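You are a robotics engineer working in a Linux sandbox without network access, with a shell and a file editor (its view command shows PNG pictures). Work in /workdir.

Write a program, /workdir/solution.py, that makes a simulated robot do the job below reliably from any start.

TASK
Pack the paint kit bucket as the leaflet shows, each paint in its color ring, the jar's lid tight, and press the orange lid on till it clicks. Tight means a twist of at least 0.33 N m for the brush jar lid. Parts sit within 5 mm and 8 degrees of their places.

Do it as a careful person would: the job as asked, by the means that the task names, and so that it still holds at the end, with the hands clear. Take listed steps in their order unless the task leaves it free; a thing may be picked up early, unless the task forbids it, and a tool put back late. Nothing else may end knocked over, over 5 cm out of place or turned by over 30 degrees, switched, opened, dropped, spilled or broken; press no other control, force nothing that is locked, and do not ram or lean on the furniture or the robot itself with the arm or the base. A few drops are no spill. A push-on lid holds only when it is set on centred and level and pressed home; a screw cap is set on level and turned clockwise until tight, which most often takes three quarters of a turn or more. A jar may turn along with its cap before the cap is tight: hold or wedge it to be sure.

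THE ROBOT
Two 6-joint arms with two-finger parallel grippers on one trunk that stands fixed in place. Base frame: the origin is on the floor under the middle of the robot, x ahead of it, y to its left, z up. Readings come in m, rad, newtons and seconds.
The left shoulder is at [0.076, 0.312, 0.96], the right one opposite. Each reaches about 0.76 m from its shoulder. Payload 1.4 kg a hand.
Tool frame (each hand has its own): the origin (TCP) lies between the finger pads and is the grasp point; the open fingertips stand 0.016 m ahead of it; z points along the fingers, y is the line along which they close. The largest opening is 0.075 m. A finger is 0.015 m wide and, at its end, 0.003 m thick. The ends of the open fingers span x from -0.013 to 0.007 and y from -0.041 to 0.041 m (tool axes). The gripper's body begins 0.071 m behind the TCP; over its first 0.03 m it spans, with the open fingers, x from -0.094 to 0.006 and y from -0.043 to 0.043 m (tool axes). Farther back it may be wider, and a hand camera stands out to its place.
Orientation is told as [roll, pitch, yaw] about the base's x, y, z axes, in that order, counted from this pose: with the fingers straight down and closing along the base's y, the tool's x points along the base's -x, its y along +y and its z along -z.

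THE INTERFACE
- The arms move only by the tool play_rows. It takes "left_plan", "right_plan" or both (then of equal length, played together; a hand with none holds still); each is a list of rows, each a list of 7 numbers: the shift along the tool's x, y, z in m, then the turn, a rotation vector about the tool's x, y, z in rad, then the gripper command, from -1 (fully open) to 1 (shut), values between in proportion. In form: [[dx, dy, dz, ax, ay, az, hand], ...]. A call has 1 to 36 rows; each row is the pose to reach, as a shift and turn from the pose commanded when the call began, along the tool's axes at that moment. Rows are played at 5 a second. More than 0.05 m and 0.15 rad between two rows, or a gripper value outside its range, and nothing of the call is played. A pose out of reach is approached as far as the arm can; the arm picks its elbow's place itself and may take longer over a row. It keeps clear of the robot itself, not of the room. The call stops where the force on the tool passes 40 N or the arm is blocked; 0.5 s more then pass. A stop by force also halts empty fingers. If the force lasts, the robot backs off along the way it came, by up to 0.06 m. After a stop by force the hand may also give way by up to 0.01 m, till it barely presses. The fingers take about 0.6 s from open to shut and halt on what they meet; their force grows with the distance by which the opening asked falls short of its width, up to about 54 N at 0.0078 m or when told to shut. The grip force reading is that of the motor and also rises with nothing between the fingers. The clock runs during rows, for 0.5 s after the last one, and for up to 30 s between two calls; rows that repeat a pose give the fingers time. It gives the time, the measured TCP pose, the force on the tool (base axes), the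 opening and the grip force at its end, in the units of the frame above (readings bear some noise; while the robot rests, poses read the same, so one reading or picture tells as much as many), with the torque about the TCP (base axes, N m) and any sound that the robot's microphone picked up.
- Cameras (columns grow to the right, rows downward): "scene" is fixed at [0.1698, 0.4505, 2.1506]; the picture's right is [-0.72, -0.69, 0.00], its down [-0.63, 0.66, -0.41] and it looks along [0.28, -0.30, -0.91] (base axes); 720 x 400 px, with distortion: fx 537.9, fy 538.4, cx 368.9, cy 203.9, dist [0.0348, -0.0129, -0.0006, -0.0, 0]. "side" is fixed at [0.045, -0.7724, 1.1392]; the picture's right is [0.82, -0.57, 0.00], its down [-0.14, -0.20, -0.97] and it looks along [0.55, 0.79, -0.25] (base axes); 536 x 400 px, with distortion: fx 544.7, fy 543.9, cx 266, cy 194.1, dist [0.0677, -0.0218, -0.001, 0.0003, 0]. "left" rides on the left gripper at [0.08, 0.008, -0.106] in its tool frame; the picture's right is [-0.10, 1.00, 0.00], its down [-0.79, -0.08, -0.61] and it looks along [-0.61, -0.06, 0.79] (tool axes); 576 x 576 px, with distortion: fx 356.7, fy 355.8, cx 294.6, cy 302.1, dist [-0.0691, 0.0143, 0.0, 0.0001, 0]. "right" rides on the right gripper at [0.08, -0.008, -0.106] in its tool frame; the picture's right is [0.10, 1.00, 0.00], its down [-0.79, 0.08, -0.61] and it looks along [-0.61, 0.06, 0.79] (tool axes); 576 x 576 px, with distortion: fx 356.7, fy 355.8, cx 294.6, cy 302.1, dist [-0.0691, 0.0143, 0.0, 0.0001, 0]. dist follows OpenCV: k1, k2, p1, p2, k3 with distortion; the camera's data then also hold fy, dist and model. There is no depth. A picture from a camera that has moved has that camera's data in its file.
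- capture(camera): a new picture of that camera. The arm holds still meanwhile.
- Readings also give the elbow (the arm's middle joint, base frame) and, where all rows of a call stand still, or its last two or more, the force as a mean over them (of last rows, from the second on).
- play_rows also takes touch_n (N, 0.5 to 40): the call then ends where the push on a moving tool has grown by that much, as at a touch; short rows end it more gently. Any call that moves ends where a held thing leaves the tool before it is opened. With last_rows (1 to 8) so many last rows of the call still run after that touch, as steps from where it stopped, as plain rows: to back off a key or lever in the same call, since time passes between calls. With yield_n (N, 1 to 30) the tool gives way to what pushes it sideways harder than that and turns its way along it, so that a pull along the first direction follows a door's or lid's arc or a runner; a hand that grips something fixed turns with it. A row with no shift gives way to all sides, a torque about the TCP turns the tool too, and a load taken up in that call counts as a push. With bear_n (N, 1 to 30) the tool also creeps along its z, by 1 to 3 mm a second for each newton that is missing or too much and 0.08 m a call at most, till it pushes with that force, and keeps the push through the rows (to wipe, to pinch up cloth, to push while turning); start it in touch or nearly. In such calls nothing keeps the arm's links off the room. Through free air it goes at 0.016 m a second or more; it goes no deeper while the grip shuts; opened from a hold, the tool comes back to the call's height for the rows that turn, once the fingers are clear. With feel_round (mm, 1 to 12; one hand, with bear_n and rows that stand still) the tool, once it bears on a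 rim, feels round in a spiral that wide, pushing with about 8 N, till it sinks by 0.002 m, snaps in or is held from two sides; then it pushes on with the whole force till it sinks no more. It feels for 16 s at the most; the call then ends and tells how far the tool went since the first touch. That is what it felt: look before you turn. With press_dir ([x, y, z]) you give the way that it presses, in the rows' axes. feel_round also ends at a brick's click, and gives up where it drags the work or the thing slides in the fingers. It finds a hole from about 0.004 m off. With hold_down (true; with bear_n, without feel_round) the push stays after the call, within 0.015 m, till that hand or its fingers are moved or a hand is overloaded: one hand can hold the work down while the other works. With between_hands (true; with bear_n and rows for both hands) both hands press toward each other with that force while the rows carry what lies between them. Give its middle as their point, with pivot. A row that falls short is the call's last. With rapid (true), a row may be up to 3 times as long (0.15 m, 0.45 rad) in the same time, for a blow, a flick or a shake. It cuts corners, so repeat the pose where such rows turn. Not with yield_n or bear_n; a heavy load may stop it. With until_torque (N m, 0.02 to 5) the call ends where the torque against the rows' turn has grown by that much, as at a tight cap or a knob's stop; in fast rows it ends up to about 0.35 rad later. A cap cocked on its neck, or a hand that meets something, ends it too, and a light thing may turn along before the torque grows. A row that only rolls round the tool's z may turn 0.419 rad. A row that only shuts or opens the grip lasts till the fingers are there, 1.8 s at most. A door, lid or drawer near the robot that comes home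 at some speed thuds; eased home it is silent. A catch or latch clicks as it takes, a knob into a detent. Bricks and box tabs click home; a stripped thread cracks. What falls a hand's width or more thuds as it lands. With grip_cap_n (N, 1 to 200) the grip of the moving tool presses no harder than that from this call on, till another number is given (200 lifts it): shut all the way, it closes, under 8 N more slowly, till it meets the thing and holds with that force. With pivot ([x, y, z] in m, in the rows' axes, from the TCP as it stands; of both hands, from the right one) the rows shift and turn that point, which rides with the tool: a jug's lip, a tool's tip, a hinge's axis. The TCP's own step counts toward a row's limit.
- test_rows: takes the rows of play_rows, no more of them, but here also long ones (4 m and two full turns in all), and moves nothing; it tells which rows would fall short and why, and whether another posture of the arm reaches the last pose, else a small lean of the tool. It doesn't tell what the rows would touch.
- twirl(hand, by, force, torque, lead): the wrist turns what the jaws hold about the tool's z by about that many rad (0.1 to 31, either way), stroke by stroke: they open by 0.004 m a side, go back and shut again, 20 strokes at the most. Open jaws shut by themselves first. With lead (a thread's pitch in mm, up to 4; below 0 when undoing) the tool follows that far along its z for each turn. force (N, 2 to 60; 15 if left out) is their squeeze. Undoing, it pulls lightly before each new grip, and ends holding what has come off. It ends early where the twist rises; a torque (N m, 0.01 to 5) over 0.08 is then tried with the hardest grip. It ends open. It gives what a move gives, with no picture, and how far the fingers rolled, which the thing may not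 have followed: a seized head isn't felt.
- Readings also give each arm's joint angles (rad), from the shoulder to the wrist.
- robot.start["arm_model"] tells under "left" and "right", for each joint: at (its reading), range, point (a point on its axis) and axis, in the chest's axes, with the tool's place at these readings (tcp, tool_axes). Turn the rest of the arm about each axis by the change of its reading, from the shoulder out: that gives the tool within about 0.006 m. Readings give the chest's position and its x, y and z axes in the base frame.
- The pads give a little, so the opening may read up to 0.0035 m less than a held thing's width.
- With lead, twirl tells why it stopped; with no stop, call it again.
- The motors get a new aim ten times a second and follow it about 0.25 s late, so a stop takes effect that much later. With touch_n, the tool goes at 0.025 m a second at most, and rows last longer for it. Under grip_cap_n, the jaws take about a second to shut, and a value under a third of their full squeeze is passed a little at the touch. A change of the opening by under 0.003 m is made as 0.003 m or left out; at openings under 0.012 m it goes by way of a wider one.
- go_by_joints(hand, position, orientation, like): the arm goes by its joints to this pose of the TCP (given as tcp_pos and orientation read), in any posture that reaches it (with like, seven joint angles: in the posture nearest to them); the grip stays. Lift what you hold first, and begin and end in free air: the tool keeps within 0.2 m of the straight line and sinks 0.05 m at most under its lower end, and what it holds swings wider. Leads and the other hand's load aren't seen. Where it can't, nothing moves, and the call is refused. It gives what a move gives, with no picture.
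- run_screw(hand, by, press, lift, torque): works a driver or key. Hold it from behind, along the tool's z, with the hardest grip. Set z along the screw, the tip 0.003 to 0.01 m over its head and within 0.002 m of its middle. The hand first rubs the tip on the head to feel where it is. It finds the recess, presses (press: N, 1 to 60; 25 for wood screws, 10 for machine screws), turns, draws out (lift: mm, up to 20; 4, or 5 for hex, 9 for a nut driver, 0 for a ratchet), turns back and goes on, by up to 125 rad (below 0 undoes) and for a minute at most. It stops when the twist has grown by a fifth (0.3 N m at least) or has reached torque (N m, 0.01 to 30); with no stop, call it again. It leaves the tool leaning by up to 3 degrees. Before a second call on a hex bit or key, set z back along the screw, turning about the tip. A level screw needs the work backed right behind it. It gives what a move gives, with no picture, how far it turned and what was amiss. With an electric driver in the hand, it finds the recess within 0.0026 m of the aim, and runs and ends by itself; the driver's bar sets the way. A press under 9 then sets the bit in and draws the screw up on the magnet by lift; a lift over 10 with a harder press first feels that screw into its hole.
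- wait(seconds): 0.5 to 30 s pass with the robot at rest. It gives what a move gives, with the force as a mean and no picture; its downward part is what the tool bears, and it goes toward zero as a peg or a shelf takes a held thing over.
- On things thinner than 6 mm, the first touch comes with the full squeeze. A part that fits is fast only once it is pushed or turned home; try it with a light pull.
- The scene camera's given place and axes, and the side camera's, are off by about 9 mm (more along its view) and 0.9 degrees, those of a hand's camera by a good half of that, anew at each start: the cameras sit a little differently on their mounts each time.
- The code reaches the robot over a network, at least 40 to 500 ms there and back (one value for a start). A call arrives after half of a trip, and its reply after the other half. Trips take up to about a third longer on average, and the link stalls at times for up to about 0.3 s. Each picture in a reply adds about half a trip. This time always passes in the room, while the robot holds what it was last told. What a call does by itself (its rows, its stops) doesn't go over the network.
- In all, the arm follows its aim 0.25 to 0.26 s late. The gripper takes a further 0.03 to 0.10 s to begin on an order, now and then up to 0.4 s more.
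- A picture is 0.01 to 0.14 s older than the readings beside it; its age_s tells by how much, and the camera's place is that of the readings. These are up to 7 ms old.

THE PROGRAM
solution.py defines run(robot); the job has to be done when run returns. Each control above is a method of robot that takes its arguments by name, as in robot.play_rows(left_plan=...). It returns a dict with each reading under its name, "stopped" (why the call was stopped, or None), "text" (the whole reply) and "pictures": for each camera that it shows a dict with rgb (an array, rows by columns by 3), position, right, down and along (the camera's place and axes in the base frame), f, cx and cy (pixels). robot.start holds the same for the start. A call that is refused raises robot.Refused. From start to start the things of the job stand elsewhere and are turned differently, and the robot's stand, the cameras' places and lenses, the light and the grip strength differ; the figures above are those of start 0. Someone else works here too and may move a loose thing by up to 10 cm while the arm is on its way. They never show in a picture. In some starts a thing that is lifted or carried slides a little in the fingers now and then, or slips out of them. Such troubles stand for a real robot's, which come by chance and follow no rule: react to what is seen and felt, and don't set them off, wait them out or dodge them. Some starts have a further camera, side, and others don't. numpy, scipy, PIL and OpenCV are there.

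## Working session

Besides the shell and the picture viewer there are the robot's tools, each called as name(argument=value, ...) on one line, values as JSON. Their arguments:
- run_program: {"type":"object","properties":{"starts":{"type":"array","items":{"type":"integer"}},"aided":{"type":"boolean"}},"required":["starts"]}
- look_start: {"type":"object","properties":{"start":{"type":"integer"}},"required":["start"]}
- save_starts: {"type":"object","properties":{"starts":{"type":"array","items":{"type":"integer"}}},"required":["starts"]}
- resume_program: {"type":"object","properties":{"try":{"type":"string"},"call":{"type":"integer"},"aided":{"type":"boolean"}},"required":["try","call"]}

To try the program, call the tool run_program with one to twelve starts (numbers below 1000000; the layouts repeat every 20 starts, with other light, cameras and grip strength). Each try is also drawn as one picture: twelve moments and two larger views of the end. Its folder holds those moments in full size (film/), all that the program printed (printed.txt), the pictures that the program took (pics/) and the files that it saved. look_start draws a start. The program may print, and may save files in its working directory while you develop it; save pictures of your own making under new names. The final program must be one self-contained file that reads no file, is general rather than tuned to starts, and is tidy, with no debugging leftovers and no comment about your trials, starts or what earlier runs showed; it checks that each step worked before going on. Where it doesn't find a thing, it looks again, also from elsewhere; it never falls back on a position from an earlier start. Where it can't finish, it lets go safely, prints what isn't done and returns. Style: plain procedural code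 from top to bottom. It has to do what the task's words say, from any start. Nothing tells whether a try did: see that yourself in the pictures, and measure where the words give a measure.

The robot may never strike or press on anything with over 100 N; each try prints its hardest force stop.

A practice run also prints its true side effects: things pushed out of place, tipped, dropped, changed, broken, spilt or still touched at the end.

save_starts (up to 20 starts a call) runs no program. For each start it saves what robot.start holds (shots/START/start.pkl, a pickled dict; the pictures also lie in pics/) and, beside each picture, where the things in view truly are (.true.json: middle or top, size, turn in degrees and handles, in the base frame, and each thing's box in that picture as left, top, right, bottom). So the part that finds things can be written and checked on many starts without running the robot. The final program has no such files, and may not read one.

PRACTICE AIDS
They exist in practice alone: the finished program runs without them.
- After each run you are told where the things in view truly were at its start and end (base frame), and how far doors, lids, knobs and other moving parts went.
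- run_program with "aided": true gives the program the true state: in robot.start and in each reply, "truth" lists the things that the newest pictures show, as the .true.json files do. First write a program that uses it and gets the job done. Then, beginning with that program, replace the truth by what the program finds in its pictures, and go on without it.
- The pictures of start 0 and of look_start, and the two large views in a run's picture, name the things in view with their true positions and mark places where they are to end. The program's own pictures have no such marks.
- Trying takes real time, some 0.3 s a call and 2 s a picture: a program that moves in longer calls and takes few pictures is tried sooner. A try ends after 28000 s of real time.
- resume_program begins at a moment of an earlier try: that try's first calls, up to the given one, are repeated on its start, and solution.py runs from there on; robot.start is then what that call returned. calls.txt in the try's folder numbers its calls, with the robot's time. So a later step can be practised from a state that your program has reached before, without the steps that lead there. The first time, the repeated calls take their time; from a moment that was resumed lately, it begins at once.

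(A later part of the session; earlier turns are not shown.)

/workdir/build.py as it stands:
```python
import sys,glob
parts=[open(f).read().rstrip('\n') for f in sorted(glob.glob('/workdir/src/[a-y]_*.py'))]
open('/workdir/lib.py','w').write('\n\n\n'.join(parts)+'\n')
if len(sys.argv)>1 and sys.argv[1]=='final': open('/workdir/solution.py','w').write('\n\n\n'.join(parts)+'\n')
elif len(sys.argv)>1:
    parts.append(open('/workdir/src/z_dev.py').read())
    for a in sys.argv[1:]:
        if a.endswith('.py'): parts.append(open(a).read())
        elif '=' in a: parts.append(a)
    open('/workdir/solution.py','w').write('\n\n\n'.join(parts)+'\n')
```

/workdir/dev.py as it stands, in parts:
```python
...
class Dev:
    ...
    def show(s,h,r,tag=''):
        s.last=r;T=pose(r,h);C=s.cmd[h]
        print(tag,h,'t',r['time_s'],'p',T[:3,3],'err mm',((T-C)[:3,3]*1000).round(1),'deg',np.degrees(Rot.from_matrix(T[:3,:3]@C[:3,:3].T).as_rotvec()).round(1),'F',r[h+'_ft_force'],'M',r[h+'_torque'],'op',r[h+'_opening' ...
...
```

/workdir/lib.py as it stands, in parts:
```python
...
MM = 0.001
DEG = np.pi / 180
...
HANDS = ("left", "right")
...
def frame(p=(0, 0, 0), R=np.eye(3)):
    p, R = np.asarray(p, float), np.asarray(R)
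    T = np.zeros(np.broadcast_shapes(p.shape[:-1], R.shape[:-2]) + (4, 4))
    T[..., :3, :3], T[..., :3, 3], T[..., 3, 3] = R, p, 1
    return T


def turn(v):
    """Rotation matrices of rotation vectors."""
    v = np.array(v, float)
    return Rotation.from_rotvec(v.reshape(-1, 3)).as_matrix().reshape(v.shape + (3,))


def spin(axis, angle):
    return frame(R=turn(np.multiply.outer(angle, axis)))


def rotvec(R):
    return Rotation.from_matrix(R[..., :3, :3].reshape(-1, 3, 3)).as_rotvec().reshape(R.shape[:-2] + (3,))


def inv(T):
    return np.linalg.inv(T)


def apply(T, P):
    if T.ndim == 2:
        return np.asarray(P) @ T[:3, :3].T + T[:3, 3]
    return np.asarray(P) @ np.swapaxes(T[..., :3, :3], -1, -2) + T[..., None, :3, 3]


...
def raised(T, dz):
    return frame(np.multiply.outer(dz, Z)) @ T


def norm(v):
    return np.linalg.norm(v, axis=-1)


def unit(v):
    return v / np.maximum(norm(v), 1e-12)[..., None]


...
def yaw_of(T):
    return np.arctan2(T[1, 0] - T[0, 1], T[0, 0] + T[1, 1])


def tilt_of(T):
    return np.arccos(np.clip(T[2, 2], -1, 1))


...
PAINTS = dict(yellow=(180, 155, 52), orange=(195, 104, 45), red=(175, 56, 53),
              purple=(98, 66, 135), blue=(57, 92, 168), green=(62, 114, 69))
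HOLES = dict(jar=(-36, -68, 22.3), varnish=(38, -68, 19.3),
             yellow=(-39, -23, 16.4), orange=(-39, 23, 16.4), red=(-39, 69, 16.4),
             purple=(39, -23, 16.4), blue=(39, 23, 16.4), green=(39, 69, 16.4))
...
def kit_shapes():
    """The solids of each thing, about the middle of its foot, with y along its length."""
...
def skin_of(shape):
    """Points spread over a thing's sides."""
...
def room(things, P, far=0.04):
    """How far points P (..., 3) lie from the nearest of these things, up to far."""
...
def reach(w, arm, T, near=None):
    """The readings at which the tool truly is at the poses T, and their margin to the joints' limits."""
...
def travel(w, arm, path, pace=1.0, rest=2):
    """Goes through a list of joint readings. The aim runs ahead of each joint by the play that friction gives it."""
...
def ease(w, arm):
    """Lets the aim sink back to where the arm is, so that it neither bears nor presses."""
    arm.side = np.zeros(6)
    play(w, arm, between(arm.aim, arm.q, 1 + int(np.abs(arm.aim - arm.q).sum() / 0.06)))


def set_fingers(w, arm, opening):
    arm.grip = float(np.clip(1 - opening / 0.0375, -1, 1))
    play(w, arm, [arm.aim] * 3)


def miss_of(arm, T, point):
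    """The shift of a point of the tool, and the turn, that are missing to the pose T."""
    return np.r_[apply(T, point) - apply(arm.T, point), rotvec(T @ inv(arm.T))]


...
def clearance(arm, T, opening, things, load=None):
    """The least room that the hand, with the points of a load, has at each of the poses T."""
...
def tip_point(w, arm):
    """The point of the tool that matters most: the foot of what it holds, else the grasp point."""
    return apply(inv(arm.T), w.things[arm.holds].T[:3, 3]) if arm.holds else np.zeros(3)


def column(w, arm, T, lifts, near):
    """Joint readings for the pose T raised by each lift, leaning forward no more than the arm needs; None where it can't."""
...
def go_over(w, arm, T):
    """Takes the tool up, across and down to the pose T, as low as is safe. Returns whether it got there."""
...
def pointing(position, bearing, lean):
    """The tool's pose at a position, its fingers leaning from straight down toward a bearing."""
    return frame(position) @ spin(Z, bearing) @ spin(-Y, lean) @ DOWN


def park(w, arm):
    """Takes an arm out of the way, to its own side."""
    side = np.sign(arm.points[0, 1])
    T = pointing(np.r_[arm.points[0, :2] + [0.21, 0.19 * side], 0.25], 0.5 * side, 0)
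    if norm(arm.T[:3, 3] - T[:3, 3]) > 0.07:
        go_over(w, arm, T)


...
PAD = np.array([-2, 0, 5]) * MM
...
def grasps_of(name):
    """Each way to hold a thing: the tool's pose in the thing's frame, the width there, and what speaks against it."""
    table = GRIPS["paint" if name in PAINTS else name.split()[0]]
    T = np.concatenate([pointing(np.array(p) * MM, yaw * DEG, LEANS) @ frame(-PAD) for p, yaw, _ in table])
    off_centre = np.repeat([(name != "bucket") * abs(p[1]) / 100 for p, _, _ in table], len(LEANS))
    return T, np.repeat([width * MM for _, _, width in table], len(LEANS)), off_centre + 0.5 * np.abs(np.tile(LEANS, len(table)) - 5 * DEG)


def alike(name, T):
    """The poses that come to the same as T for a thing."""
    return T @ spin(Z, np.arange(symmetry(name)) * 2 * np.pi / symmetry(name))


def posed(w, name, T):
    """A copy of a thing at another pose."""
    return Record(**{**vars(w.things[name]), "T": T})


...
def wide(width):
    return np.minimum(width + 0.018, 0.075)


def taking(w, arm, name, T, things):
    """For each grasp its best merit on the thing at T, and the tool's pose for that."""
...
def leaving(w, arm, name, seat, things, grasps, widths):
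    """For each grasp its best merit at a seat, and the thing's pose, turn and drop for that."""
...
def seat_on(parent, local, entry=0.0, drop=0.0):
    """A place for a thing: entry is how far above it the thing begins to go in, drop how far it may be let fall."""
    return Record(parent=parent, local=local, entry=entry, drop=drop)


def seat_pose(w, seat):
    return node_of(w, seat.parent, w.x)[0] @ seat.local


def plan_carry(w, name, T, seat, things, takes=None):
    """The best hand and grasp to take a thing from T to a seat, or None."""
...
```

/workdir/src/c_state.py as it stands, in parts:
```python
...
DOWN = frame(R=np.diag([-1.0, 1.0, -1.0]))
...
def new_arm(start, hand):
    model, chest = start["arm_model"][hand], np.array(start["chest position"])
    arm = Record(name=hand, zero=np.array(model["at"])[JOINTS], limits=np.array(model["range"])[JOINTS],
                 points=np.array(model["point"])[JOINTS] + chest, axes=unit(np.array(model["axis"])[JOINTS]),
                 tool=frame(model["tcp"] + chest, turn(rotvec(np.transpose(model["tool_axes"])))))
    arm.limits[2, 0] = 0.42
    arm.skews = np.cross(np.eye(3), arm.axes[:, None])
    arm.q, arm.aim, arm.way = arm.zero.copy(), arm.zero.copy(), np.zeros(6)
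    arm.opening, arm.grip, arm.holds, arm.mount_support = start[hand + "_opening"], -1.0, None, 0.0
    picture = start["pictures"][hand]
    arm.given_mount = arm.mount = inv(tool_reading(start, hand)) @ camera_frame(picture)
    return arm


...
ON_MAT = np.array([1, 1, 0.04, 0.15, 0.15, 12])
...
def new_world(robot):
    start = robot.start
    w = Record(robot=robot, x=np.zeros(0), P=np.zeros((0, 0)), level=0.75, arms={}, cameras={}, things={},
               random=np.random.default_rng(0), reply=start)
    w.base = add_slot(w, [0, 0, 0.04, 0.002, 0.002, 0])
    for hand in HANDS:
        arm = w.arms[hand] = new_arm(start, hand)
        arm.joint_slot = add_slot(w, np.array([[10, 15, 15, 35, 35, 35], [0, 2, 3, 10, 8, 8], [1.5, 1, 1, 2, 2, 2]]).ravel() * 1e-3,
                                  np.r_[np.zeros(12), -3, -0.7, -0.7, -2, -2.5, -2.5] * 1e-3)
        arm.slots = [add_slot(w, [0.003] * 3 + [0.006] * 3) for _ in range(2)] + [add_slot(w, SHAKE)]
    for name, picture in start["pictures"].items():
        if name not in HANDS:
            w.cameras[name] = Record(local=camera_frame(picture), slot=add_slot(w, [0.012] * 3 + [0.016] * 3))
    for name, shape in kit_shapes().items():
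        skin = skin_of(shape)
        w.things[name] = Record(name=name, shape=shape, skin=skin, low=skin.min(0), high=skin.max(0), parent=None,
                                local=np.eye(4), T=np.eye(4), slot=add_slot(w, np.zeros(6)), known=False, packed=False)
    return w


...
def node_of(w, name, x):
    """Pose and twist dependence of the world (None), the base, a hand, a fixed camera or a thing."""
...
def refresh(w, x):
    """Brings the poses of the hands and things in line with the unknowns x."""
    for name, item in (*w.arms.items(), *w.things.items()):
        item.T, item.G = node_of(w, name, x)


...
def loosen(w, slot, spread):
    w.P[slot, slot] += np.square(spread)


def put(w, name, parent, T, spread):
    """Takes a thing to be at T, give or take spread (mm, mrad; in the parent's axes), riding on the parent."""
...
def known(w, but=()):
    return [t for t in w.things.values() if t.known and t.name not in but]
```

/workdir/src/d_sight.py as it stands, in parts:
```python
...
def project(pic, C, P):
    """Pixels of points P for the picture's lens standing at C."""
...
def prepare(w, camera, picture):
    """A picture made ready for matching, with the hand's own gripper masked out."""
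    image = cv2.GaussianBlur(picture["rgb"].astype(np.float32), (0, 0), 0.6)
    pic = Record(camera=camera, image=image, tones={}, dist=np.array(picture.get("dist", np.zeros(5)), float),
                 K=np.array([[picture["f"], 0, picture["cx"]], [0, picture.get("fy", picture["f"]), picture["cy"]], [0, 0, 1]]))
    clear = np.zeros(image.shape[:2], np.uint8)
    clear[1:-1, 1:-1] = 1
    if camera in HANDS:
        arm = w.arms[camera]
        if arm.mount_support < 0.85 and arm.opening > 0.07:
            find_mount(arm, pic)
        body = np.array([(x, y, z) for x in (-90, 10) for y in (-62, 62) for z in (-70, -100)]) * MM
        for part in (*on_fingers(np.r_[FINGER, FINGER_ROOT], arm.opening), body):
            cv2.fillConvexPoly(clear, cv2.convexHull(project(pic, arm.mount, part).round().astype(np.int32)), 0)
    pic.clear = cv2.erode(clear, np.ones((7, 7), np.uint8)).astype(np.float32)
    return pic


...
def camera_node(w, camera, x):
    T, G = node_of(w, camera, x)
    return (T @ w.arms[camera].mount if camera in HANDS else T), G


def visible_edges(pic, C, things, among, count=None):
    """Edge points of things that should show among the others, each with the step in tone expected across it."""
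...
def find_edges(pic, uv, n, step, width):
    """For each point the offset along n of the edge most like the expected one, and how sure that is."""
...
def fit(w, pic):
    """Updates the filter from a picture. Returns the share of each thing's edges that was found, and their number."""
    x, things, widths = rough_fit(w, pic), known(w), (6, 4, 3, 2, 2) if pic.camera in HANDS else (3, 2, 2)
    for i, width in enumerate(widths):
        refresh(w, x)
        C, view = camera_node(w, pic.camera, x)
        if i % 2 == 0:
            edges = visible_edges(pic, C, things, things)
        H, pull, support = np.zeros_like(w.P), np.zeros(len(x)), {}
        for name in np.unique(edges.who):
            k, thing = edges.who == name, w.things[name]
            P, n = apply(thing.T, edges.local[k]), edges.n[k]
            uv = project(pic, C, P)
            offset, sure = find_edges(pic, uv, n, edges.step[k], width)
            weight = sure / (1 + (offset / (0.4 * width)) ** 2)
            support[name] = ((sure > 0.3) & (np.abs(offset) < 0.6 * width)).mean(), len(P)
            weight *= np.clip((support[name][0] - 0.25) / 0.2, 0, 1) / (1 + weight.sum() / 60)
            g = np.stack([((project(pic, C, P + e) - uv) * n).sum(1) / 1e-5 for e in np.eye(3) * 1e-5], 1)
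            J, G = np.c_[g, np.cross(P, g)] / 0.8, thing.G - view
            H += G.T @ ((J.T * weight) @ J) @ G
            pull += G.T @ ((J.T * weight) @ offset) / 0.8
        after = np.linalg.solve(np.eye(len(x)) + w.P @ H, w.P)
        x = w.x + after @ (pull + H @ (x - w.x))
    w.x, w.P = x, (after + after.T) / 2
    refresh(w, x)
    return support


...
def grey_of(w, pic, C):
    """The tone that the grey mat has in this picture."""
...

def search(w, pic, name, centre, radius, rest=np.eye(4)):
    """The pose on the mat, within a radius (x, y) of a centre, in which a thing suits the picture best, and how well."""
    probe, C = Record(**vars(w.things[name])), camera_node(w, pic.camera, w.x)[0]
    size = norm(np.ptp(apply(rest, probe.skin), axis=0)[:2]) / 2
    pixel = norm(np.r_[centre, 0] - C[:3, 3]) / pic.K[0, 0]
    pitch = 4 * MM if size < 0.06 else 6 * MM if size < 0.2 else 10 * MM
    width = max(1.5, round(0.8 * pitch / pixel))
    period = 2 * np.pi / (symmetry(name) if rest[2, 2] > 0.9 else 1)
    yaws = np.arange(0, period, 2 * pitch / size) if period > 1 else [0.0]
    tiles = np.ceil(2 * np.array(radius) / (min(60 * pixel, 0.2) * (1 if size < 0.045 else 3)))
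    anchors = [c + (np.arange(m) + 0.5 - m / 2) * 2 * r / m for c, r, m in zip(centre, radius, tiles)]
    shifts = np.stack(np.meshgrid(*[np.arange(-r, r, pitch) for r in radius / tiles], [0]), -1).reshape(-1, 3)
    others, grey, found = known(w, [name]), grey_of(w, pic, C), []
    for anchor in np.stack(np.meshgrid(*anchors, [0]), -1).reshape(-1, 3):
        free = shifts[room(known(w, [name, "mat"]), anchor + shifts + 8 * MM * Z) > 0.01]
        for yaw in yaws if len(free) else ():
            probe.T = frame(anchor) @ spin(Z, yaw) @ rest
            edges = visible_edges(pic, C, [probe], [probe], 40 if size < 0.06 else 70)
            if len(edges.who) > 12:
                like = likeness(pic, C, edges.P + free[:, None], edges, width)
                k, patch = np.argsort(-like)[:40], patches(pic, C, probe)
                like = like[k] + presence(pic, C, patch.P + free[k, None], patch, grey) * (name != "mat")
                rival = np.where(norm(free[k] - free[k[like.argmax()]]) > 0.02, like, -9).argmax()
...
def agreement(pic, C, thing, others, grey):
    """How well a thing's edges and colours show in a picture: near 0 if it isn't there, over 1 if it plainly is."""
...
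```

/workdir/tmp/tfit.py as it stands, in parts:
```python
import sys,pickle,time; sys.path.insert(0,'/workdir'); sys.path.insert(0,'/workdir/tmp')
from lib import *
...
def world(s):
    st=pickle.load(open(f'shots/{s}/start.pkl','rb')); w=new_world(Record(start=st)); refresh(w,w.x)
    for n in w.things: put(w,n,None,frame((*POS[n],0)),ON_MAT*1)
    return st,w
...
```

```bash
cd /workdir; cat tmp/tsearch.py | head -40; cat solution.py | head -80; ls runs runs/009*; ls shots/0 shots/0/pics; cat shots/0/pics/000_scene.true.json | head -c 3000
```

```text
import sys,pickle,time; sys.path.insert(0,'/workdir')
from lib import *
np.set_printoptions(precision=1,suppress=True,linewidth=200)
POS=dict(caddy=(.505,-.29),red=(.455,.253),orange=(.525,.385),yellow=(.455,.385),green=(.525,.253),blue=(.455,.187),purple=(.455,.319),varnish=(.525,.319),jar=(.525,.187),tray=(.68,-.295),cap=(.455,.13),lid=(.665,.285),mat=(.5885,-.005),bucket=(.631,-.005))
POS.update({'brush 1':(.445,-.01),'brush 2':(.5,-.01),'dauber 1':(.45,-.14),'dauber 2':(.515,-.14)})
if __name__=='__main__':
  for s in map(int,sys.argv[1:]):
    st=pickle.load(open(f'shots/{s}/start.pkl','rb')); w=new_world(Record(start=st)); refresh(w,w.x)
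    for h in HANDS: prepare(w,h,st['pictures'][h])
    pic=prepare(w,'scene',st['pictures']['scene']); out=[]
    for n in w.things:
        t=time.time(); F=search(w,pic,n,w.things['mat'].T[:2,3],(0.185,0.435)) if n!='mat' else search(w,pic,n,(.58,0),(0.15,0.15)); T=F[1]
        put(w,n,None,T,ON_MAT*10); k=min([m for m in POS if m.split()[0]==n.split()[0]],key=lambda m:norm(T[:2,3]-POS[m]))
        e=T[:2,3]-POS[k]; e0=e if n=='mat' else e0
        out.append(f"{n[:4]} {F[0]:.2f}"+(f" BAD{(e*1e3)}" if norm(e-e0)>0.02 else ''))
    print(s,' '.join(out))
import sys; sys.path.insert(0,'/workdir')
from dev import *
def run(robot):
    d=JDev(robot); out=[]
    h='right'; a=d.arm[h]
    def meas(): return a.ik(pose(d.last,h),d.q[h])[0]
    def play(qs,tag):
        R=[]
        for q in qs:
            M=np.linalg.inv(d.cmd[h])@a.fk(q)[0]; R.append([*M[:3,3],*Rot.from_matrix(M[:3,:3]).as_rotvec(),-1])
        d.last=robot.play_rows(right_plan=R); d.q[h]=qs[-1]; d.cmd[h]=a.fk(qs[-1])[0]
        out.append((tag,d.last['time_s'],qs[-1]-q0,meas()-q0))
    def wait(t):
        d.last=robot.wait(seconds=t); out.append(('wait',d.last['time_s'],d.q[h]-q0,meas()-q0))
    d.gop(h,mk([0.45,-0.2,0.97],15,15),quiet=True,hold=2); q0=d.q[h].copy(); u=np.array([.5,1,1,-1,1,1])
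    play([q0+u*0.02*k for k in (1,2,3)],'step')
    for t in(.5,.5,1,3): wait(t)
    for k in range(8): play([d.q[h]+u*0.003],'up')
    for k in range(20): play([d.q[h]-u*0.004],'down')
    for t in(.5,2): wait(t)
    for A in (0.02,0.03):
      for k in range(4):
        c=q0+u*0.01*(-1)**k
        play([c+u*A*(-1)**i*(1-i/8) for i in range(9)],'dither')
    wait(2)
    pickle.dump(out,open('log.pkl','wb'))
runs:
002_start12
003_start0
004_start12
005_start12
006_start12
007_start1
007_start2
008_start1
009_start1

runs/009_start1:
calls.txt
film
film.png
log.pkl
pics
printed.txt
solution.py
shots/0:
pics
start.pkl

shots/0/pics:
000_left.json
000_left.png
000_left.true.json
000_right.json
000_right.png
000_right.true.json
000_scene.json
000_scene.png
000_scene.true.json
000_side.json
000_side.png
000_side.true.json
{"time_s": 0.0, "things": [{"name": "paint caddy", "centre": [0.505, -0.29, 0.791], "size": [0.192, 0.132, 0.084], "yaw": -90.0, "tilt": 0, "foot_top_z": [0.749, 0.833], "box": [429, 128, 503, 197]}, {"name": "travel paint", "centre": [0.455, 0.253, 0.79], "size": [0.03, 0.03, 0.082], "yaw": -16.0, "tilt": 0, "foot_top_z": [0.749, 0.831], "box": [339, 297, 352, 316]}, {"name": "travel paint", "centre": [0.525, 0.385, 0.79], "size": [0.03, 0.03, 0.082], "yaw": 95.0, "tilt": 0, "foot_top_z": [0.749, 0.831], "box": [280, 316, 297, 334]}, {"name": "travel paint", "centre": [0.455, 0.385, 0.79], "size": [0.03, 0.03, 0.082], "yaw": -90.0, "tilt": 0, "foot_top_z": [0.749, 0.831], "box": [301, 336, 315, 354]}, {"name": "travel paint", "centre": [0.525, 0.253, 0.79], "size": [0.03, 0.03, 0.082], "yaw": 169.0, "tilt": 0, "foot_top_z": [0.749, 0.831], "box": [320, 278, 333, 297]}, {"name": "travel paint", "centre": [0.455, 0.187, 0.79], "size": [0.03, 0.03, 0.082], "yaw":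 21.0, "tilt": 0, "foot_top_z": [0.749, 0.831], "box": [357, 278, 370, 297]}, {"name": "travel paint", "centre": [0.455, 0.319, 0.79], "size": [0.03, 0.03, 0.082], "yaw": -53.0, "tilt": 0, "foot_top_z": [0.749, 0.831], "box": [320, 317, 334, 334]}, {"name": "varnish bottle", "centre": [0.525, 0.319, 0.79], "size": [0.036, 0.036, 0.082], "yaw": -10.0, "tilt": 0, "foot_top_z": [0.749, 0.831], "box": [299, 295, 316, 317]}, {"name": "brush jar", "centre": [0.525, 0.187, 0.787], "size": [0.042, 0.042, 0.076], "yaw": -90.0, "tilt": 0, "foot_top_z": [0.749, 0.825], "box": [336, 258, 352, 281]}, {"name": "brush tray", "centre": [0.68, -0.295, 0.766], "size": [0.209, 0.149, 0.034], "yaw": -90.0, "tilt": 0, "foot_top_z": [0.749, 0.783], "box": [383, 93, 459, 162]}, {"name": "short foam brush", "centre": [0.445, -0.01, 0.757], "size": [0.15, 0.026, 0.016], "yaw": -90.0, "tilt": 0, "foot_top_z": [0.749, 0.765], "box": [395, 222, 437, 264]}, {"name": "sponge dauber", "centre": [0.45, -0.14, 0.764], "size": [0.032, 0.032, 0.03], "yaw": -90.0, "tilt": 0, "foot_top_z": [0.749, 0.778], "box": [440, 203, 453, 215]}, {"name": "short foam brush", "centre": [0.5, -0.01, 0.757], "size": [0.15, 0.026, 0.016], "yaw": -90.0, "tilt": 0, "foot_top_z": [0.749, 0.765], "box": [380, 209, 421, 251]}, {"name": "sponge dauber", "centre": [0.515, -0.14, 0.764], "size": [0.032, 0.032, 0.03], "yaw": -90.0, "tilt": 0, "foot_top_z": [0.749, 0.778], "box": [423, 189, 435, 201]}, {"name": "brush jar lid", "centre": [0.455, 0.13, 0.757], "size": [0.045, 0.045, 0.016], "yaw": -90.0, "tilt": 0, "foot_top_z": [0.749, 0.765], "box": [371, 266, 388, 284]}, {"name": "paint kit lid", "centre": [0.665, 0.285, 0.768], "size": [0.228, 0.168, 0.039], "yaw": -90.0, "tilt": 0, "foot_top_z": [0.749, 0.788], "box": [234, 220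, 329, 311]}]}
```

View /workdir/start0/pics/000_scene.png

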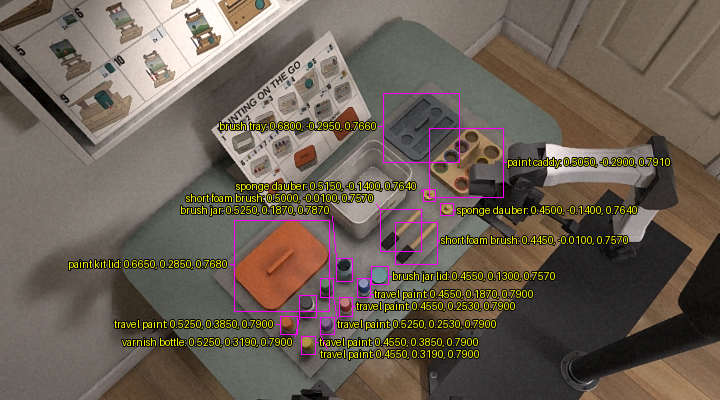

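View /workdir/start0/pics/000_side.png

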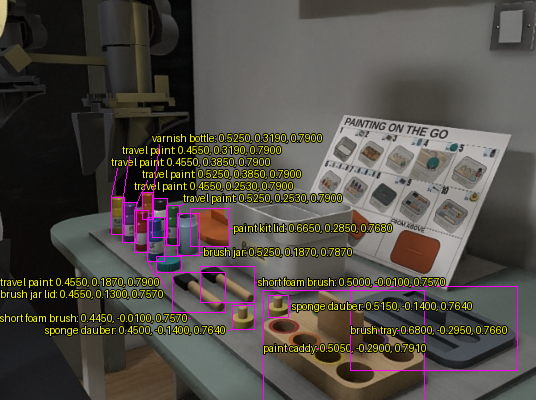

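```bash
cd /workdir; python - <<'E'
import re
def sub(f,a,b,n=1):
    s=open(f).read(); assert s.count(a)>=1,(f,a); open(f,'w').write(s.replace(a,b) if n==0 else s.replace(a,b,n))
sub('src/c_state.py',"arm.q, arm.aim, arm.way = arm.zero.copy(), arm.zero.copy(), np.zeros(6)","arm.q, arm.aim, arm.way, arm.side = arm.zero.copy(), arm.zero.copy(), np.zeros(6), np.zeros(6)")
sub('src/c_state.py',"known=False, packed=False)\n    return w","known=False)\n    refresh(w, w.x)\n    return w")
open('src/c_state.py','a').write('''

def family(w, name):
    """A thing and all that rides on it."""
    return [name] + [n for t in w.things.values() if t.parent == name for n in family(w, t.name)]
''')
sub('src/d_sight.py',"    pic.clear = cv2.erode(clear, np.ones((7, 7), np.uint8)).astype(np.float32)\n","    pic.clear = cv2.erode(clear, np.ones((7, 7), np.uint8)).astype(np.float32)\n    pic.C = camera_node(w, camera, w.x)[0]\n")
sub('src/d_sight.py',"    w.x, w.P = x, (after + after.T) / 2\n","    w.x, w.P, pic.C = x, (after + after.T) / 2, camera_node(w, pic.camera, x)[0]\n")
sub('src/d_sight.py',"probe, C = Record(**vars(w.things[name])), camera_node(w, pic.camera, w.x)[0]","probe, C = Record(**vars(w.things[name])), pic.C")
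sub('src/d_sight.py',"others, grey, found = known(w, [name]), grey_of(w, pic, C), []","others, grey, found = known(w, family(w, name)), grey_of(w, pic, C), []")
sub('src/d_sight.py','free = shifts[room(known(w, [name, "mat"]), anchor + shifts + 8 * MM * Z) > 0.01]','free = shifts[vacant(w, name, anchor + shifts)]')
sub('src/d_sight.py','def search(w, pic, name','''def vacant(w, name, P, need=0.01):
    """Whether no other thing stands on the points P of the mat."""
    return room(known(w, ["mat", *family(w, name)]), P * [1, 1, 0] + 6 * MM * Z) > need


def search(w, pic, name''')
E
cat > src/g_find.py <<'E'
# ---------------------------------------------------------------- finding things

LARGE = ["lid", "caddy", "tray", "bucket"]
PLAIN = 0.6


def locate(w, names, pics, centre=None, radius=None):
    """Searches pictures for things, on the whole mat or round a centre. The plainest finds are taken first."""
    if centre is None:
        mat = w.things["mat"]
        centre, radius = mat.T[:2, 3], np.abs(mat.T[:2, :2]) @ mat.high[:2]

    def best(name):
        return max((search(w, pic, name, centre, radius) for pic in pics), key=lambda find: find[0])

    finds, taken = {name: best(name) for name in names}, []
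    for _ in range(3 * len(names)):
        name = max(finds, key=lambda n: finds[n][0], default=None)
        if name is None or finds[name][0] < PLAIN:
            break
        T = finds.pop(name)[1]
        if vacant(w, name, T[:3, 3], 0.005):
            turns = alike(name, T)
            put(w, name, None, turns[norm(rotvec(turns @ inv(w.things[name].T))).argmin()], 5 * ON_MAT)
            taken.append(name)
        else:
            finds[name] = best(name)
    return taken


def make_way(w, arm):
    for other in w.arms.values():
        if other is not arm:
            park(w, other)


def view_from(w, arm, spot):
    """Takes a picture from high up, with a spot of the table near its middle."""
    toward = spot[:2] - arm.points[0, :2]
    stand = arm.points[0, :2] + unit(toward) * np.clip(norm(toward) - 0.08, 0.25, 0.42)
    make_way(w, arm)
    go_over(w, arm, pointing(np.r_[stand, 0.235], np.arctan2(*toward[::-1]), 12 * DEG))
    return look(w, arm.name)


def views(w, arms):
    """Pictures of each arm's half of the mat."""
    mat = w.things["mat"].T[:3, 3]
    for arm in arms:
        for y in (0.33, 0.07):
            yield view_from(w, arm, mat + [-0.05, y * np.sign(arm.points[0, 1]), 0])


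def find_mat(w, pic):
    """Finds the mat in the picture from above, trying other heights of the table if need be."""
    found = []
    for rise in (0, -0.04, 0.04, -0.08, 0.08):
        trial = Record(**{**vars(pic), "C": raised(pic.C, -rise)})
        found.append((*search(w, trial, "mat", (0.58, 0), (0.15, 0.15)), rise))
        if found[-1][0] > 0.2:
            break
    _, T, rise = max(found, key=lambda find: find[0])
    if T is None:
        raise RuntimeError("the mat was not found")
    w.level += rise
    put(w, "mat", None, T, 20 * ON_MAT * [1, 1, 0, 0, 0, 0.2])
    pic.C = raised(pic.C, -rise)


def unknown(w):
    return [name for name, thing in w.things.items() if not thing.known]


def survey(w):
    """Finds the large things from above, and then all the rest from the hands."""
    for hand, arm in w.arms.items():
        prepare(w, hand, w.robot.start["pictures"][hand])
        park(w, arm)
    above = take_picture(w, "scene")
    find_mat(w, above)
    locate(w, LARGE, [above])
    for thing in known(w):
        loosen(w, thing.slot, 0.02 * ON_MAT * [1, 1, 0, 0, 0, 0.1])
    fit(w, above)
    pics = list(views(w, w.arms.values()))
    locate(w, [name for name in unknown(w) if name in LARGE], pics)
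    locate(w, unknown(w), pics)
    for name in unknown(w):
        hunt(w, name)


def shows(pic, name, share=0.4):
    """Whether a good share of a thing's edges were where they should be in a picture."""
    found, count = pic.support.get(name, (0, 0))
    return found > share and count >= 10


def observe(w, arm):
    """Looks with a hand's camera, and follows up what is no longer where it stood."""
    pic = look(w, arm.name)
    for thing in known(w, ["mat"]):
        if thing.parent is None and pic.support.get(thing.name, (0, 0))[1] > 25 and not shows(pic, thing.name, 0.3):
            if agreement(pic, pic.C, thing, known(w, [thing.name]), grey_of(w, pic, pic.C)) < 0.3:
                if locate(w, [thing.name], [pic], thing.T[:2, 3], np.array([0.12, 0.12])):
                    pic = look(w, arm.name)
    return pic


def hunt(w, name):
    """Looks for a lost thing from one place after another."""
    thing = w.things[name]
    arms = sorted((a for a in w.arms.values() if not a.holds), key=lambda a: norm(a.points[0] - thing.T[:3, 3]))
    if thing.known and locate(w, [name], [view_from(w, arms[0], thing.T[:3, 3])]):
        return
    for pic in views(w, arms):
        if locate(w, [name], [pic]):
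            return
    for arm in arms:
        park(w, arm)
    if not locate(w, [name], [look(w, "scene")]):
        raise RuntimeError(f"the {name} was not found")
E
cat > src/h_carry.py <<'E'
# ---------------------------------------------------------------- taking and setting down

def lifted(w, arm, T, heights, pace=0.5):
    """Takes the tool straight through the pose T raised by each height."""
    path = [q for q in column(w, arm, T, heights, arm.q) if q is not None]
    return bool(path) and travel(w, arm, path, pace)


def let_go(w, arm, parent, spread):
    """Opens the fingers a little; what they held now rides on the parent."""
    name, arm.holds = arm.holds, None
    ease(w, arm)
    if name:
        put(w, name, parent, w.things[name].T, spread)
    set_fingers(w, arm, arm.opening + 0.008)


def take(w, name, plan):
    """Closes the fingers on a thing, after a look from above it and one from close by. Returns whether they hold it."""
    arm, thing = plan.arm, w.things[name]
    start = thing.T
    grasp = inv(start) @ plan.tool
    make_way(w, arm)
    arm.grip = 1 - wide(plan.width) / 0.0375
    if not go_over(w, arm, raised(plan.tool, 0.05)):
        return False
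    if not shows(observe(w, arm), name):
        hunt(w, name)
        return False
    if norm(thing.T[:3, 3] - start[:3, 3]) > 0.015 or clearance(arm, thing.T @ grasp, arm.opening, known(w)) < -2 * MM:
        return False
    home_in(w, arm, raised(thing.T @ grasp, 0.035), within=2.5 * MM)
    lifted(w, arm, thing.T @ grasp, [0.015, 0])
    for _ in range(3):
        if not shows(observe(w, arm), name, 0.3) or norm(thing.T[:3, 3] - start[:3, 3]) > 0.02:
            lifted(w, arm, arm.T, [0.025, 0.05])
            return False
        if norm(miss_of(arm, thing.T @ grasp, PAD)[:3]) < 2 * MM:
            break
        if norm(home_in(w, arm, thing.T @ grasp, PAD, 1.2 * MM)[:3]) < 1.5 * MM:
            break
    held = inv(arm.T) @ thing.T
    set_fingers(w, arm, 0)
    if not -0.005 < arm.opening - plan.width < 0.003:
        set_fingers(w, arm, wide(plan.width))
        lifted(w, arm, arm.T, [0.025, 0.05])
        loosen(w, thing.slot, 0.005 * ON_MAT)
        return False
    put(w, name, arm.name, arm.T @ clamped(name, held, grasp), [1.5, 0.3, 1.5, 8, 25, 8])
    arm.holds, arm.width = name, arm.opening
    return True


def clamped(name, held, grasp):
    """A thing's pose in the tool frame once the pads have centred it and squared it up."""
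    pinched = apply(grasp, PAD)
    across = held[:3, :3] @ grasp[:3, 1]
    R = turn(np.cross(across, Y)) @ held[:3, :3]
    return frame(apply(held, pinched) * [1, 0, 1] - R @ pinched, R)


def still_held(arm):
    return arm.opening > arm.width - 0.002


def set_down(w, arm, seat):
    """Lines the held thing up over its seat by sight, lowers it in and lets go. Returns whether it went in."""
    name = arm.holds
    thing, things = w.things[name], known(w, family(w, name))
    merit, turned, drop = (a[0] for a in leaving(w, arm, name, seat, things, (inv(thing.T) @ arm.T)[None], np.array([arm.width])))

    def target(height):
        return raised(seat_pose(w, seat) @ turned, height) @ inv(thing.T) @ arm.T

    def miss(height):
        return miss_of(arm, target(height), tip_point(w, arm))

    foot = seat_pose(w, seat)
    near = [t for t in things if room([t], apply(raised(foot, np.arange(0, 0.14, 0.02)), thing.skin[::4])).min() < 0.02]
    over = max(apply(t.T, t.skin)[:, 2].max() for t in near) - foot[2, 3] + 0.02
    if not go_over(w, arm, target(over)) or not still_held(arm):
        return False
    observe(w, arm)
    home_in(w, arm, target(over - 0.008), tip_point(w, arm), 2.5 * MM)
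    poised = seat.entry + 0.006
    lifted(w, arm, target(0), np.linspace(over - 0.008, poised, 2 + int((over - poised) / 0.03))[1:])
    for attempt in range(4):
        for _ in range(4):
            observe(w, arm)
            if not still_held(arm):
                return False
            off = miss(poised)
            if norm(off[:2]) < (MM if seat.entry else 3 * MM) and abs(off[2]) < 4 * MM and norm(off[3:]) < 0.03:
                break
            home_in(w, arm, target(poised), tip_point(w, arm), 0.7 * MM)
        lifted(w, arm, target(0), np.linspace(poised, drop - MM, 2 + int(seat.entry / 0.02))[1:], 0.3)
        if -miss(drop)[2] > 1.5 * MM:
            lifted(w, arm, arm.T, [max(miss(drop)[2], -0.005) - MM], 0.3)
        if -miss(drop)[2] < max(3 * MM, 0.3 * (seat.entry - drop)):
            break
        ease(w, arm)
        lifted(w, arm, target(0), [poised])
    else:
        return False
    rest = seat_pose(w, seat) @ turned
    if seat.parent is None:
        rest = frame(thing.T[:3, 3] * [1, 1, 0]) @ spin(Z, yaw_of(thing.T))
    let_go(w, arm, seat.parent, ON_MAT)
    put(w, name, seat.parent, rest, [2, 2, 2, 20, 20, 30] if seat.parent else 3 * ON_MAT)
    lifted(w, arm, arm.T, [0.02, 0.045])
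    return shows(observe(w, arm), name)


def free_spots(w, name, things, hand):
    """Poses on the mat with room for a thing, the roomiest and handiest first."""
    mat, skin = w.things["mat"], w.things[name].skin
    grid = np.mgrid[mat.low[0]:mat.high[0]:0.006, mat.low[1]:mat.high[1]:0.012, 0:1].reshape(3, -1).T
    turns = spin(Z, np.array([0, np.pi / 2] if name.startswith("brush") else [0.0]))
    T = (frame(apply(mat.T, grid) * [1, 1, 0])[:, None] @ turns).reshape(-1, 4, 4)
    far = norm(T[:, :2, 3] - w.arms[hand].points[0, :2])
    T, far = T[far < 0.56], far[far < 0.56]
    P = apply(T, skin[::1 + len(skin) // 40])
    space = room([t for t in things if t.name != "mat"], P).min(1)
    inner = apply(inv(mat.T), 0.7 * P + 0.3 * T[:, None, :3, 3])
    good = (space > 7 * MM) & vacant(w, name, T[:, :3, 3]) & (np.abs(inner[..., :2]) < mat.high[:2]).all((1, 2))
    spots = []
    for spot in T[good][np.argsort((np.maximum(far, 0.4) - 8 * np.minimum(space, 0.025))[good])]:
        if all(norm(spot[:3, 3] - other[:3, 3]) > 0.035 for other in spots):
            spots.append(spot)
    return spots


def stopover(w, name, seat, now, then):
    """A free spot that a thing can be brought to among the things now, and later be taken from to its seat."""
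    T = w.things[name].T
    takes = {hand: taking(w, arm, name, T, now) for hand, arm in w.arms.items()}
    best, best_merit = None, 0
    for hand in HANDS:
        for spot in free_spots(w, name, now + then, hand)[:8]:
            onward = plan_carry(w, name, spot, seat, then)
            if onward and onward.merit > best_merit:
                first = plan_carry(w, name, T, seat_on(None, spot), now, takes)
                merit = min(first.merit, onward.merit) if first else 0.01 * onward.merit
                if merit > best_merit:
                    best, best_merit = seat_on(None, spot), merit
            if best_merit > 2.6:
                return best
    if best is None:
        raise RuntimeError(f"no way was found to bring the {name} to its place")
    return best


def carry(w, name, seat):
    """Brings a thing to a seat, by way of a free spot where no hand can do it in one go."""
    for _ in range(8):
        things, goal = known(w, family(w, name)), seat
        plan = plan_carry(w, name, w.things[name].T, seat, things)
        if not plan:
            goal = stopover(w, name, seat, things, things)
            plan = plan_carry(w, name, w.things[name].T, goal, things)
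        if not plan:
            break
        if take(w, name, plan):
            if set_down(w, plan.arm, goal) and goal is seat:
                return
            if plan.arm.holds:
                raise RuntimeError(f"the {name} would not go in")
    raise RuntimeError(f"the {name} could not be brought to its place")
E
cat > src/j_job.py <<'E'
# ---------------------------------------------------------------- the job

def seat_mm(parent, position, entry, drop=0):
    return seat_on(parent, frame(np.multiply(position, MM)), entry * MM, drop * MM)


SEATS = {"caddy": seat_mm("bucket", (0, 0, 2.5), 94, 8),
         "jar": seat_mm("caddy", (*HOLES["jar"][:2], 4), 24, 12),
         "cap": seat_mm("jar", (0, 0, 64), 12),
         **{name: seat_mm("caddy", (*HOLES[name][:2], 4), 24, 12) for name in ("varnish", *PAINTS)},
         "tray": seat_mm("bucket", (0, 0, 96), 38),
         "brush 1": seat_mm("tray", (46, 0, 3), 9), "brush 2": seat_mm("tray", (-46, 0, 3), 9),
         "dauber 1": seat_mm("tray", (0, 66, 3), 9), "dauber 2": seat_mm("tray", (0, -66, 3), 9),
         "lid": seat_mm("bucket", (0, 0, 126), 9)}
WORK_PLACE = frame((0.455, -0.03, 0))


def end_pose(name):
    return end_pose(SEATS[name].parent) @ SEATS[name].local if name in SEATS else WORK_PLACE


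def staged(w, name):
    """The other things as they will stand when this one's turn comes."""
    before = ["bucket", *list(SEATS)[:list(SEATS).index(name)]]
    return [posed(w, other, end_pose(other)) for other in before] + known(w, [*before, name])


def clear_for_bucket(w, name):
    """Sets a small thing aside if it is in the bucket's way, or could not be packed from where it is."""
    thing, then = w.things[name], staged(w, name)
    seat = seat_on(None, end_pose(name), SEATS[name].entry, SEATS[name].drop)
    in_the_way = room(then[:1], apply(thing.T, thing.skin)).min() < 0.015
    if in_the_way or not plan_carry(w, name, thing.T, seat, then):
        carry(w, name, stopover(w, name, seat, known(w, [name]), then))


def steps(w):
    small = [name for name in SEATS if name not in LARGE]
    todo = [("room for the bucket", clear_for_bucket, name) for name in sorted(small, key=lambda n: n in HOLES)]
    todo.append(("bucket", lambda w, name: carry(w, name, seat_on(None, WORK_PLACE)), "bucket"))
    return todo + [(name, lambda w, name: carry(w, name, SEATS[name]), name) for name in SEATS]


def run(robot):
    w = new_world(robot)
    survey(w)
    for _, action, name in steps(w):
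        action(w, name)
E
cat > src/z_dev.py <<'E'
import pickle, time, os, sys, traceback, copy
np.set_printoptions(precision=1, suppress=True, linewidth=200)
RESUME = None; STOP = 99; VERB = 1; AFTER = None
D = Record(calls=0, pics=0, truth=None, t0=time.time(), clock=0)
TRUE = {"caddy": "paint caddy", "varnish": "varnish bottle", "jar": "brush jar", "tray": "brush tray", "cap": "brush jar lid", "lid": "paint kit lid", "brush": "short foam brush", "dauber": "sponge dauber"}
class Spy:
    def __init__(s, r): s.r = r; s.start = r.start; s.Refused = r.Refused
    def __getattr__(s, k):
        def f(**a):
            D.calls += 1; r = getattr(s.r, k)(**a); D.clock = r.get("time_s", D.clock); D.last = r
            if r.get("truth") and k == "capture": D.truth = r["truth"]
            extra = [l for l in r["text"].split("\n") if any(x in l.lower() for x in ("sound", "heard", "reach", "stopped", "short"))]
            if r["stopped"] or extra or VERB > 2: say("  !", k, {x: y for x, y in a.items() if "plan" not in x}, r["stopped"], " | ".join(extra)[:300])
            return r
        return f
def say(*a): print(f"[{D.calls} {D.clock:.0f}s]", *a, flush=True)
def snapshot(w):
    return dict(x=w.x, P=w.P, level=w.level, arms=w.arms, cameras=w.cameras, calls=D.calls, pics=D.pics, extra={k: v for k, v in vars(w).items() if k not in ("robot", "x", "P", "level", "arms", "cameras", "things", "reply")},
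                things={n: {k: v for k, v in vars(t).items() if k not in ("shape", "skin", "G", "low", "high")} for n, t in w.things.items()})
def restore(s, robot=None):
    w = Record(robot=robot, x=s["x"].copy(), P=s["P"].copy(), level=s["level"], arms=copy.deepcopy(s["arms"]), cameras=s["cameras"], things={}, reply=None, **s["extra"])
    for n, shape in kit_shapes().items():
        skin = skin_of(shape); w.things[n] = Record(shape=shape, skin=skin, low=skin.min(0), high=skin.max(0), **s["things"][n])
    refresh(w, w.x); D.calls, D.pics = s["calls"], s["pics"]
    return w
def overlay(w, pic, k=1.0):
    T = known(w); E = visible_edges(pic, pic.C, T, T); uv = project(pic, pic.C, E.P)
    im = cv2.resize(np.clip(pic.image * (0.7 + 0.3 * pic.clear[..., None]) * 1.2, 0, 255).astype("u1"), None, fx=k, fy=k, interpolation=cv2.INTER_CUBIC)
    if len(uv):
        off, sure = find_edges(pic, uv, E.n, E.step, 2)
        for u, o, s in zip(uv, off, sure): cv2.circle(im, tuple(int(round(v)) for v in (u + .5) * k - .5), 1, (0, 255, 0) if s > .3 and abs(o) < 1.2 else (255, 0, 255), -1)
    return im
def true_of(w, name):
    if not D.truth or name in ("mat", "bucket"): return None
    t = w.things[name]; c = apply(inv(node_of(w, "base", w.x)[0]) @ t.T, (t.low + t.high) / 2)
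    L = [e for e in (D.truth["things"] if isinstance(D.truth, dict) else D.truth) if e["name"] == TRUE.get(name.split()[0], "travel paint")]
    if not L: return None
    e = min(L, key=lambda e: norm(e["centre"] - c)); return (c - e["centre"]) * 1e3, e
_take_picture, _look, _put, _travel, _home_in = take_picture, look, put, travel, home_in
def take_picture(w, camera):
    p = w.robot.capture(camera=camera)["pictures"][camera]; D.pics += 1
    os.makedirs("dbg", exist_ok=True); s = snapshot(w); s["P"] = s["P"].astype("f4"); s["truth"] = D.truth; s["camera"] = camera
    s["picture"] = {**p, "rgb": cv2.imencode(".png", p["rgb"])[1]}
    pickle.dump(s, open(f"dbg/p{D.pics:03d}.pkl", "wb"))
    return prepare(w, camera, p)
def look(w, camera):
    pic = _look(w, camera); S = pic.support; arm = w.arms.get(camera)
    cv2.imwrite(f"dbg/p{D.pics:03d}.jpg", overlay(w, pic)[..., ::-1], [1, 85])
    o = f"  look {D.pics} {camera[0]} all {np.average([v[0] for v in S.values()], weights=[v[1] for v in S.values()]) if S else 0:.2f}"
    o += " low:" + ",".join(f"{n}{v[0]:.1f}/{v[1]}" for n, v in S.items() if v[0] < 0.4 and v[1] > 15 and n != "mat")
    n = getattr(D, "focus", None)
    if n:
        o += f" | {n} {S.get(n, (0, 0))[0]:.2f}/{S.get(n, (0, 0))[1]}"; a = true_of(w, n); par = getattr(D, "parent", None); b = true_of(w, par) if par and w.things[n].parent else None
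        if a: o += f" err {a[0] - b[0]} rel" if b else f" err {a[0]}"; o += f" tilt {tilt_of(w.things[n].T) / DEG:.1f}/{a[1]['tilt']}"
    if VERB: say(o)
    return pic
def home_in(w, arm, T, *a, **k):
    m0 = miss_of(arm, T, a[0] if a else np.zeros(3)); c = D.calls; m = _home_in(w, arm, T, *a, **k)
    if VERB > 1: say("  home", m0 * 1e3, "->", m * 1e3, D.calls - c)
    return m
def wrap_fn(name, before=None, show=lambda r: r):
    f = globals()[name]
    def g(w, *a, **k):
        if before: before(w, *a, **k)
        r = f(w, *a, **k); say(name, "->", show(r)); return r
    globals()[name] = g
def _b_take(w, name, plan):
    D.focus = name; g = plan.grasp
    say(f"take {name} at {w.things[name].T[:3, 3] * 1e3} {plan.arm.name} merit {plan.merit:.1f} lean {np.arccos(-g[2, 2]) / DEG:.0f} bearing {yaw_of(plan.tool @ DOWN) / DEG:.0f}")
def _b_set(w, arm, seat, *a):
    D.parent = seat.parent; say(f"set {arm.holds} w {arm.opening * 1e3:.1f} on {seat.parent} {seat_pose(w, seat)[:3, 3] * 1e3}")
wrap_fn("take", _b_take); wrap_fn("set_down", _b_set); wrap_fn("hunt", lambda w, n: say("hunt", n)); wrap_fn("locate")
def run(robot):
    spy = Spy(robot)
    if RESUME:
        w = restore(pickle.load(open(f"/workdir/runs/{RESUME[0]}/dbg/s{RESUME[1]}.pkl", "rb")), spy); first = RESUME[1]
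    else:
        w = new_world(spy); survey(w); first = 0
        say("survey", " ".join(f"{t.name}{t.T[:2, 3] * 1e3}" for t in known(w)), f"cpu {time.time() - D.t0:.0f}")
    os.makedirs("dbg", exist_ok=True)
    try:
        for i, (tag, action, name) in enumerate(steps(w)):
            if i < first: continue
            pickle.dump(snapshot(w), open(f"dbg/s{i}.pkl", "wb")); D.focus = None
            if i >= STOP: say("STOP", i); break
            say(f"== STEP {i} {tag} {name} real {time.time() - D.t0:.0f}"); action(w, name)
        if AFTER: AFTER(w)
    except Exception:
        say(traceback.format_exc()[-900:]); pickle.dump(snapshot(w), open("dbg/send.pkl", "wb"))
    say("END real", round(time.time() - D.t0))
E
python build.py dev STOP=0; cat > tmp/tpark.py <<'E'
import sys; sys.path.insert(0,'/workdir/tmp')
from tfit import *
st,w=world(0)
def fake(w,name,seat):
    p=plan_carry(w,name,w.things[name].T,seat,known(w,family(w,name)))
    T=seat_pose(w,seat)
    print(name,'->',T[:3,3]*1e3,round(yaw_of(T)/DEG),p and (p.arm.name,round(p.merit,1),round(np.arccos(-p.grasp[2,2])/DEG),round(yaw_of(p.tool@DOWN)/DEG)),round(time.time()-t0))
    put(w,name,seat.parent,T,ON_MAT)
lib.carry=fake; t0=time.time()
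for tag,a,n in steps(w): a(w,n)
E
python tmp/tpark.py
```

```text
cap -> [ 417.9 -420.3    0. ] 0 ('right', np.float64(2.5), 30, 45) 11
brush 1 -> [ 411.9 -252.3    0. ] 0 ('right', np.float64(3.1), 0, 90) 14
brush 2 -> [453.9 131.7   0. ] 90 ('left', np.float64(2.3), 22, -90) 16
dauber 1 -> [ 483.9 -432.3    0. ] 0 ('right', np.float64(3.2), 8, 0) 24
dauber 2 -> [ 411.9 -360.3    0. ] 0 ('right', np.float64(3.2), 8, -30) 31
bucket -> [455. -30.   0.] 0 ('right', np.float64(2.9), 37, 0) 39
caddy -> [455.  -30.    2.5] 0 ('right', np.float64(3.0), 15, 90) 40
jar -> [419.  -98.    6.5] 0 ('left', np.float64(2.8), 20, 75) 41
cap -> [419.  -98.   70.5] 0 ('right', np.float64(1.8), 10, 0) 41
varnish -> [493.  -98.    6.5] 0 ('left', np.float64(3.0), 30, 0) 42
yellow -> [416.  -53.    6.5] 0 ('left', np.float64(3.0), 10, -30) 43
orange -> [416.   -7.    6.5] 0 ('left', np.float64(3.2), 8, 0) 44
red -> [416.   39.    6.5] 0 ('right', np.float64(1.6), 52, 45) 46
purple -> [494.  -53.    6.5] 0 ('left', np.float64(3.0), 30, 0) 46
blue -> [494.   -7.    6.5] 0 ('right', np.float64(2.8), 37, 45) 48
green -> [494.   39.    6.5] 0 ('left', np.float64(3.0), 22, 0) 49
tray -> [455. -30.  96.] 0 ('right', np.float64(2.4), 37, 0) 49
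brush 1 -> [501. -30.  99.] 0 ('right', np.float64(1.6), 22, 90) 49
brush 2 -> [409. -30.  99.] 0 ('left', np.float64(2.2), 8, 0) 49
dauber 1 -> [455.  36.  99.] 0 ('right', np.float64(2.9), 20, 60) 49
dauber 2 -> [455. -96.  99.] 0 ('right', np.float64(3.2), 8, 0) 50
lid -> [455. -30. 126.] 0 None 50
```

```bash
cd /workdir; cat > tmp/t1.py <<'E'
import sys; sys.path.insert(0,'/workdir/tmp')
from tfit import *
st,w=world(0); arm=w.arms['left']
for n in('red','blue'):
  then=[t for t in staged(w,n) if t.name.split()[0] not in('brush','dauber')]
  m,tools=taking(w,arm,n,w.things[n].T,then); print(m)
  g,wd,_=grasps_of(n); seat=seat_on(None,end_pose(n),.024,.012)
  print(leaving(w,arm,n,seat,then,g,wd)[0])
  for li in(4,5,6):
    T=alike(n,end_pose(n))@g[li]
    print((clearance(arm,T,wd[0]+.007,then)*1e3).round(),reach(w,arm,T)[1].round(1))
print(arm.limits)
E
python tmp/t1.py
```

```text
[-1.   1.6  2.   2.   2.   2.   2.   2.   2.   2.   2.   2.   2. ]
[-1.  -1.  -1.   0.9  1.9  1.7  1.3 -1.   1.  -1.  -1.   0.9 -1. ]
[ 2. -0. -1. -1. -1. -1. -1. -1. -1. -1. -1. -1. -1. -1. -1. -1. -1. -0.  2.  1.  2.  4.  2.  1.] [ 0.4  0.4  0.5  0.5  0.5  0.2 -0.1 -1.8 -1.5 -1.3 -1.2 -1.5 -1.8 -2.1 -2.3 -2.6 -2.9 -3.1 -3.4  0.4  0.4  0.4  0.4  0.4]
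[-0.  0. -1. -1. -1. -1. -1. -1. -1. -1. -1. -1. -1. -1. -1. -1. -1.  0. -0. -1. -1. -0. -1. -1.] [ 0.6  0.6  0.6  0.5  0.4  0.2 -0.1 -1.8 -1.5 -1.2 -1.2 -1.5 -1.7 -2.  -2.3 -2.5 -2.8 -3.1  0.6  0.6  0.6  0.6  0.6  0.6]
[-0. -0. -1. -1. -1. -1.  0.  1. -1. -1. -1.  1.  0. -1. -1. -1. -1. -0. -0. -1. -1. -0. -1. -1.] [ 0.8  0.7  0.6  0.5  0.4  0.1 -0.2 -1.7 -1.5 -1.2 -1.2 -1.4 -1.7 -2.  -2.2 -2.5 -2.8 -3.   0.7  0.8  0.8  0.8  0.8  0.8]
[-1.  2.  2.  2.  2.  2.  2.  2.  2.  2.  2.  2.  2.]
[-1.  -1.  -1.  -1.  -1.  -1.   0.8  2.   2.   2.   1.9  1.8  1.2]
[ 1. -1. -1. -1. -1. -0.  2.  1.  2.  4.  8. 10. 13. 10.  8.  4.  1.  1.  2. -0. -1. -1. -1. -1.] [-1.  -1.  -1.  -1.  -1.   0.1 -0.1 -1.8 -1.5 -1.3 -1.2 -1.5 -1.7 -2.  -2.3 -1.  -1.  -1.  -1.  -1.  -1.  -1.  -1.  -1. ]
[ 0. -1. -1. -1. -1.  2.  0. -1. -1. -0.  3.  9. 14.  9.  3. -0. -1. -1.  0.  2. -1. -1. -1. -1.] [-1. -1. -1. -1. -1. -1. -1. -1. -1. -1. -1. -1. -1. -1. -1. -1. -1. -1. -1. -1. -1. -1. -1. -1.]
[ 4.  1. -1. -1.  1.  5.  0. -1. -1. -0. -1.  3. 10.  3. -1. -0. -1. -1.  0.  5.  1. -1. -1.  1.] [ 0.2  0.1 -0.1 -1.  -1.  -1.  -1.  -1.  -1.  -1.  -1.  -1.  -1.  -1.  -1.  -1.  -1.  -1.   0.1  0.2  0.2  0.3  0.3  0.3]
[[-2.6  3. ]
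 [-1.5  2.1]
 [ 0.4  3.1]
 [-1.5  1.5]
 [ 0.   3.1]
 [-2.1  2.1]]
```

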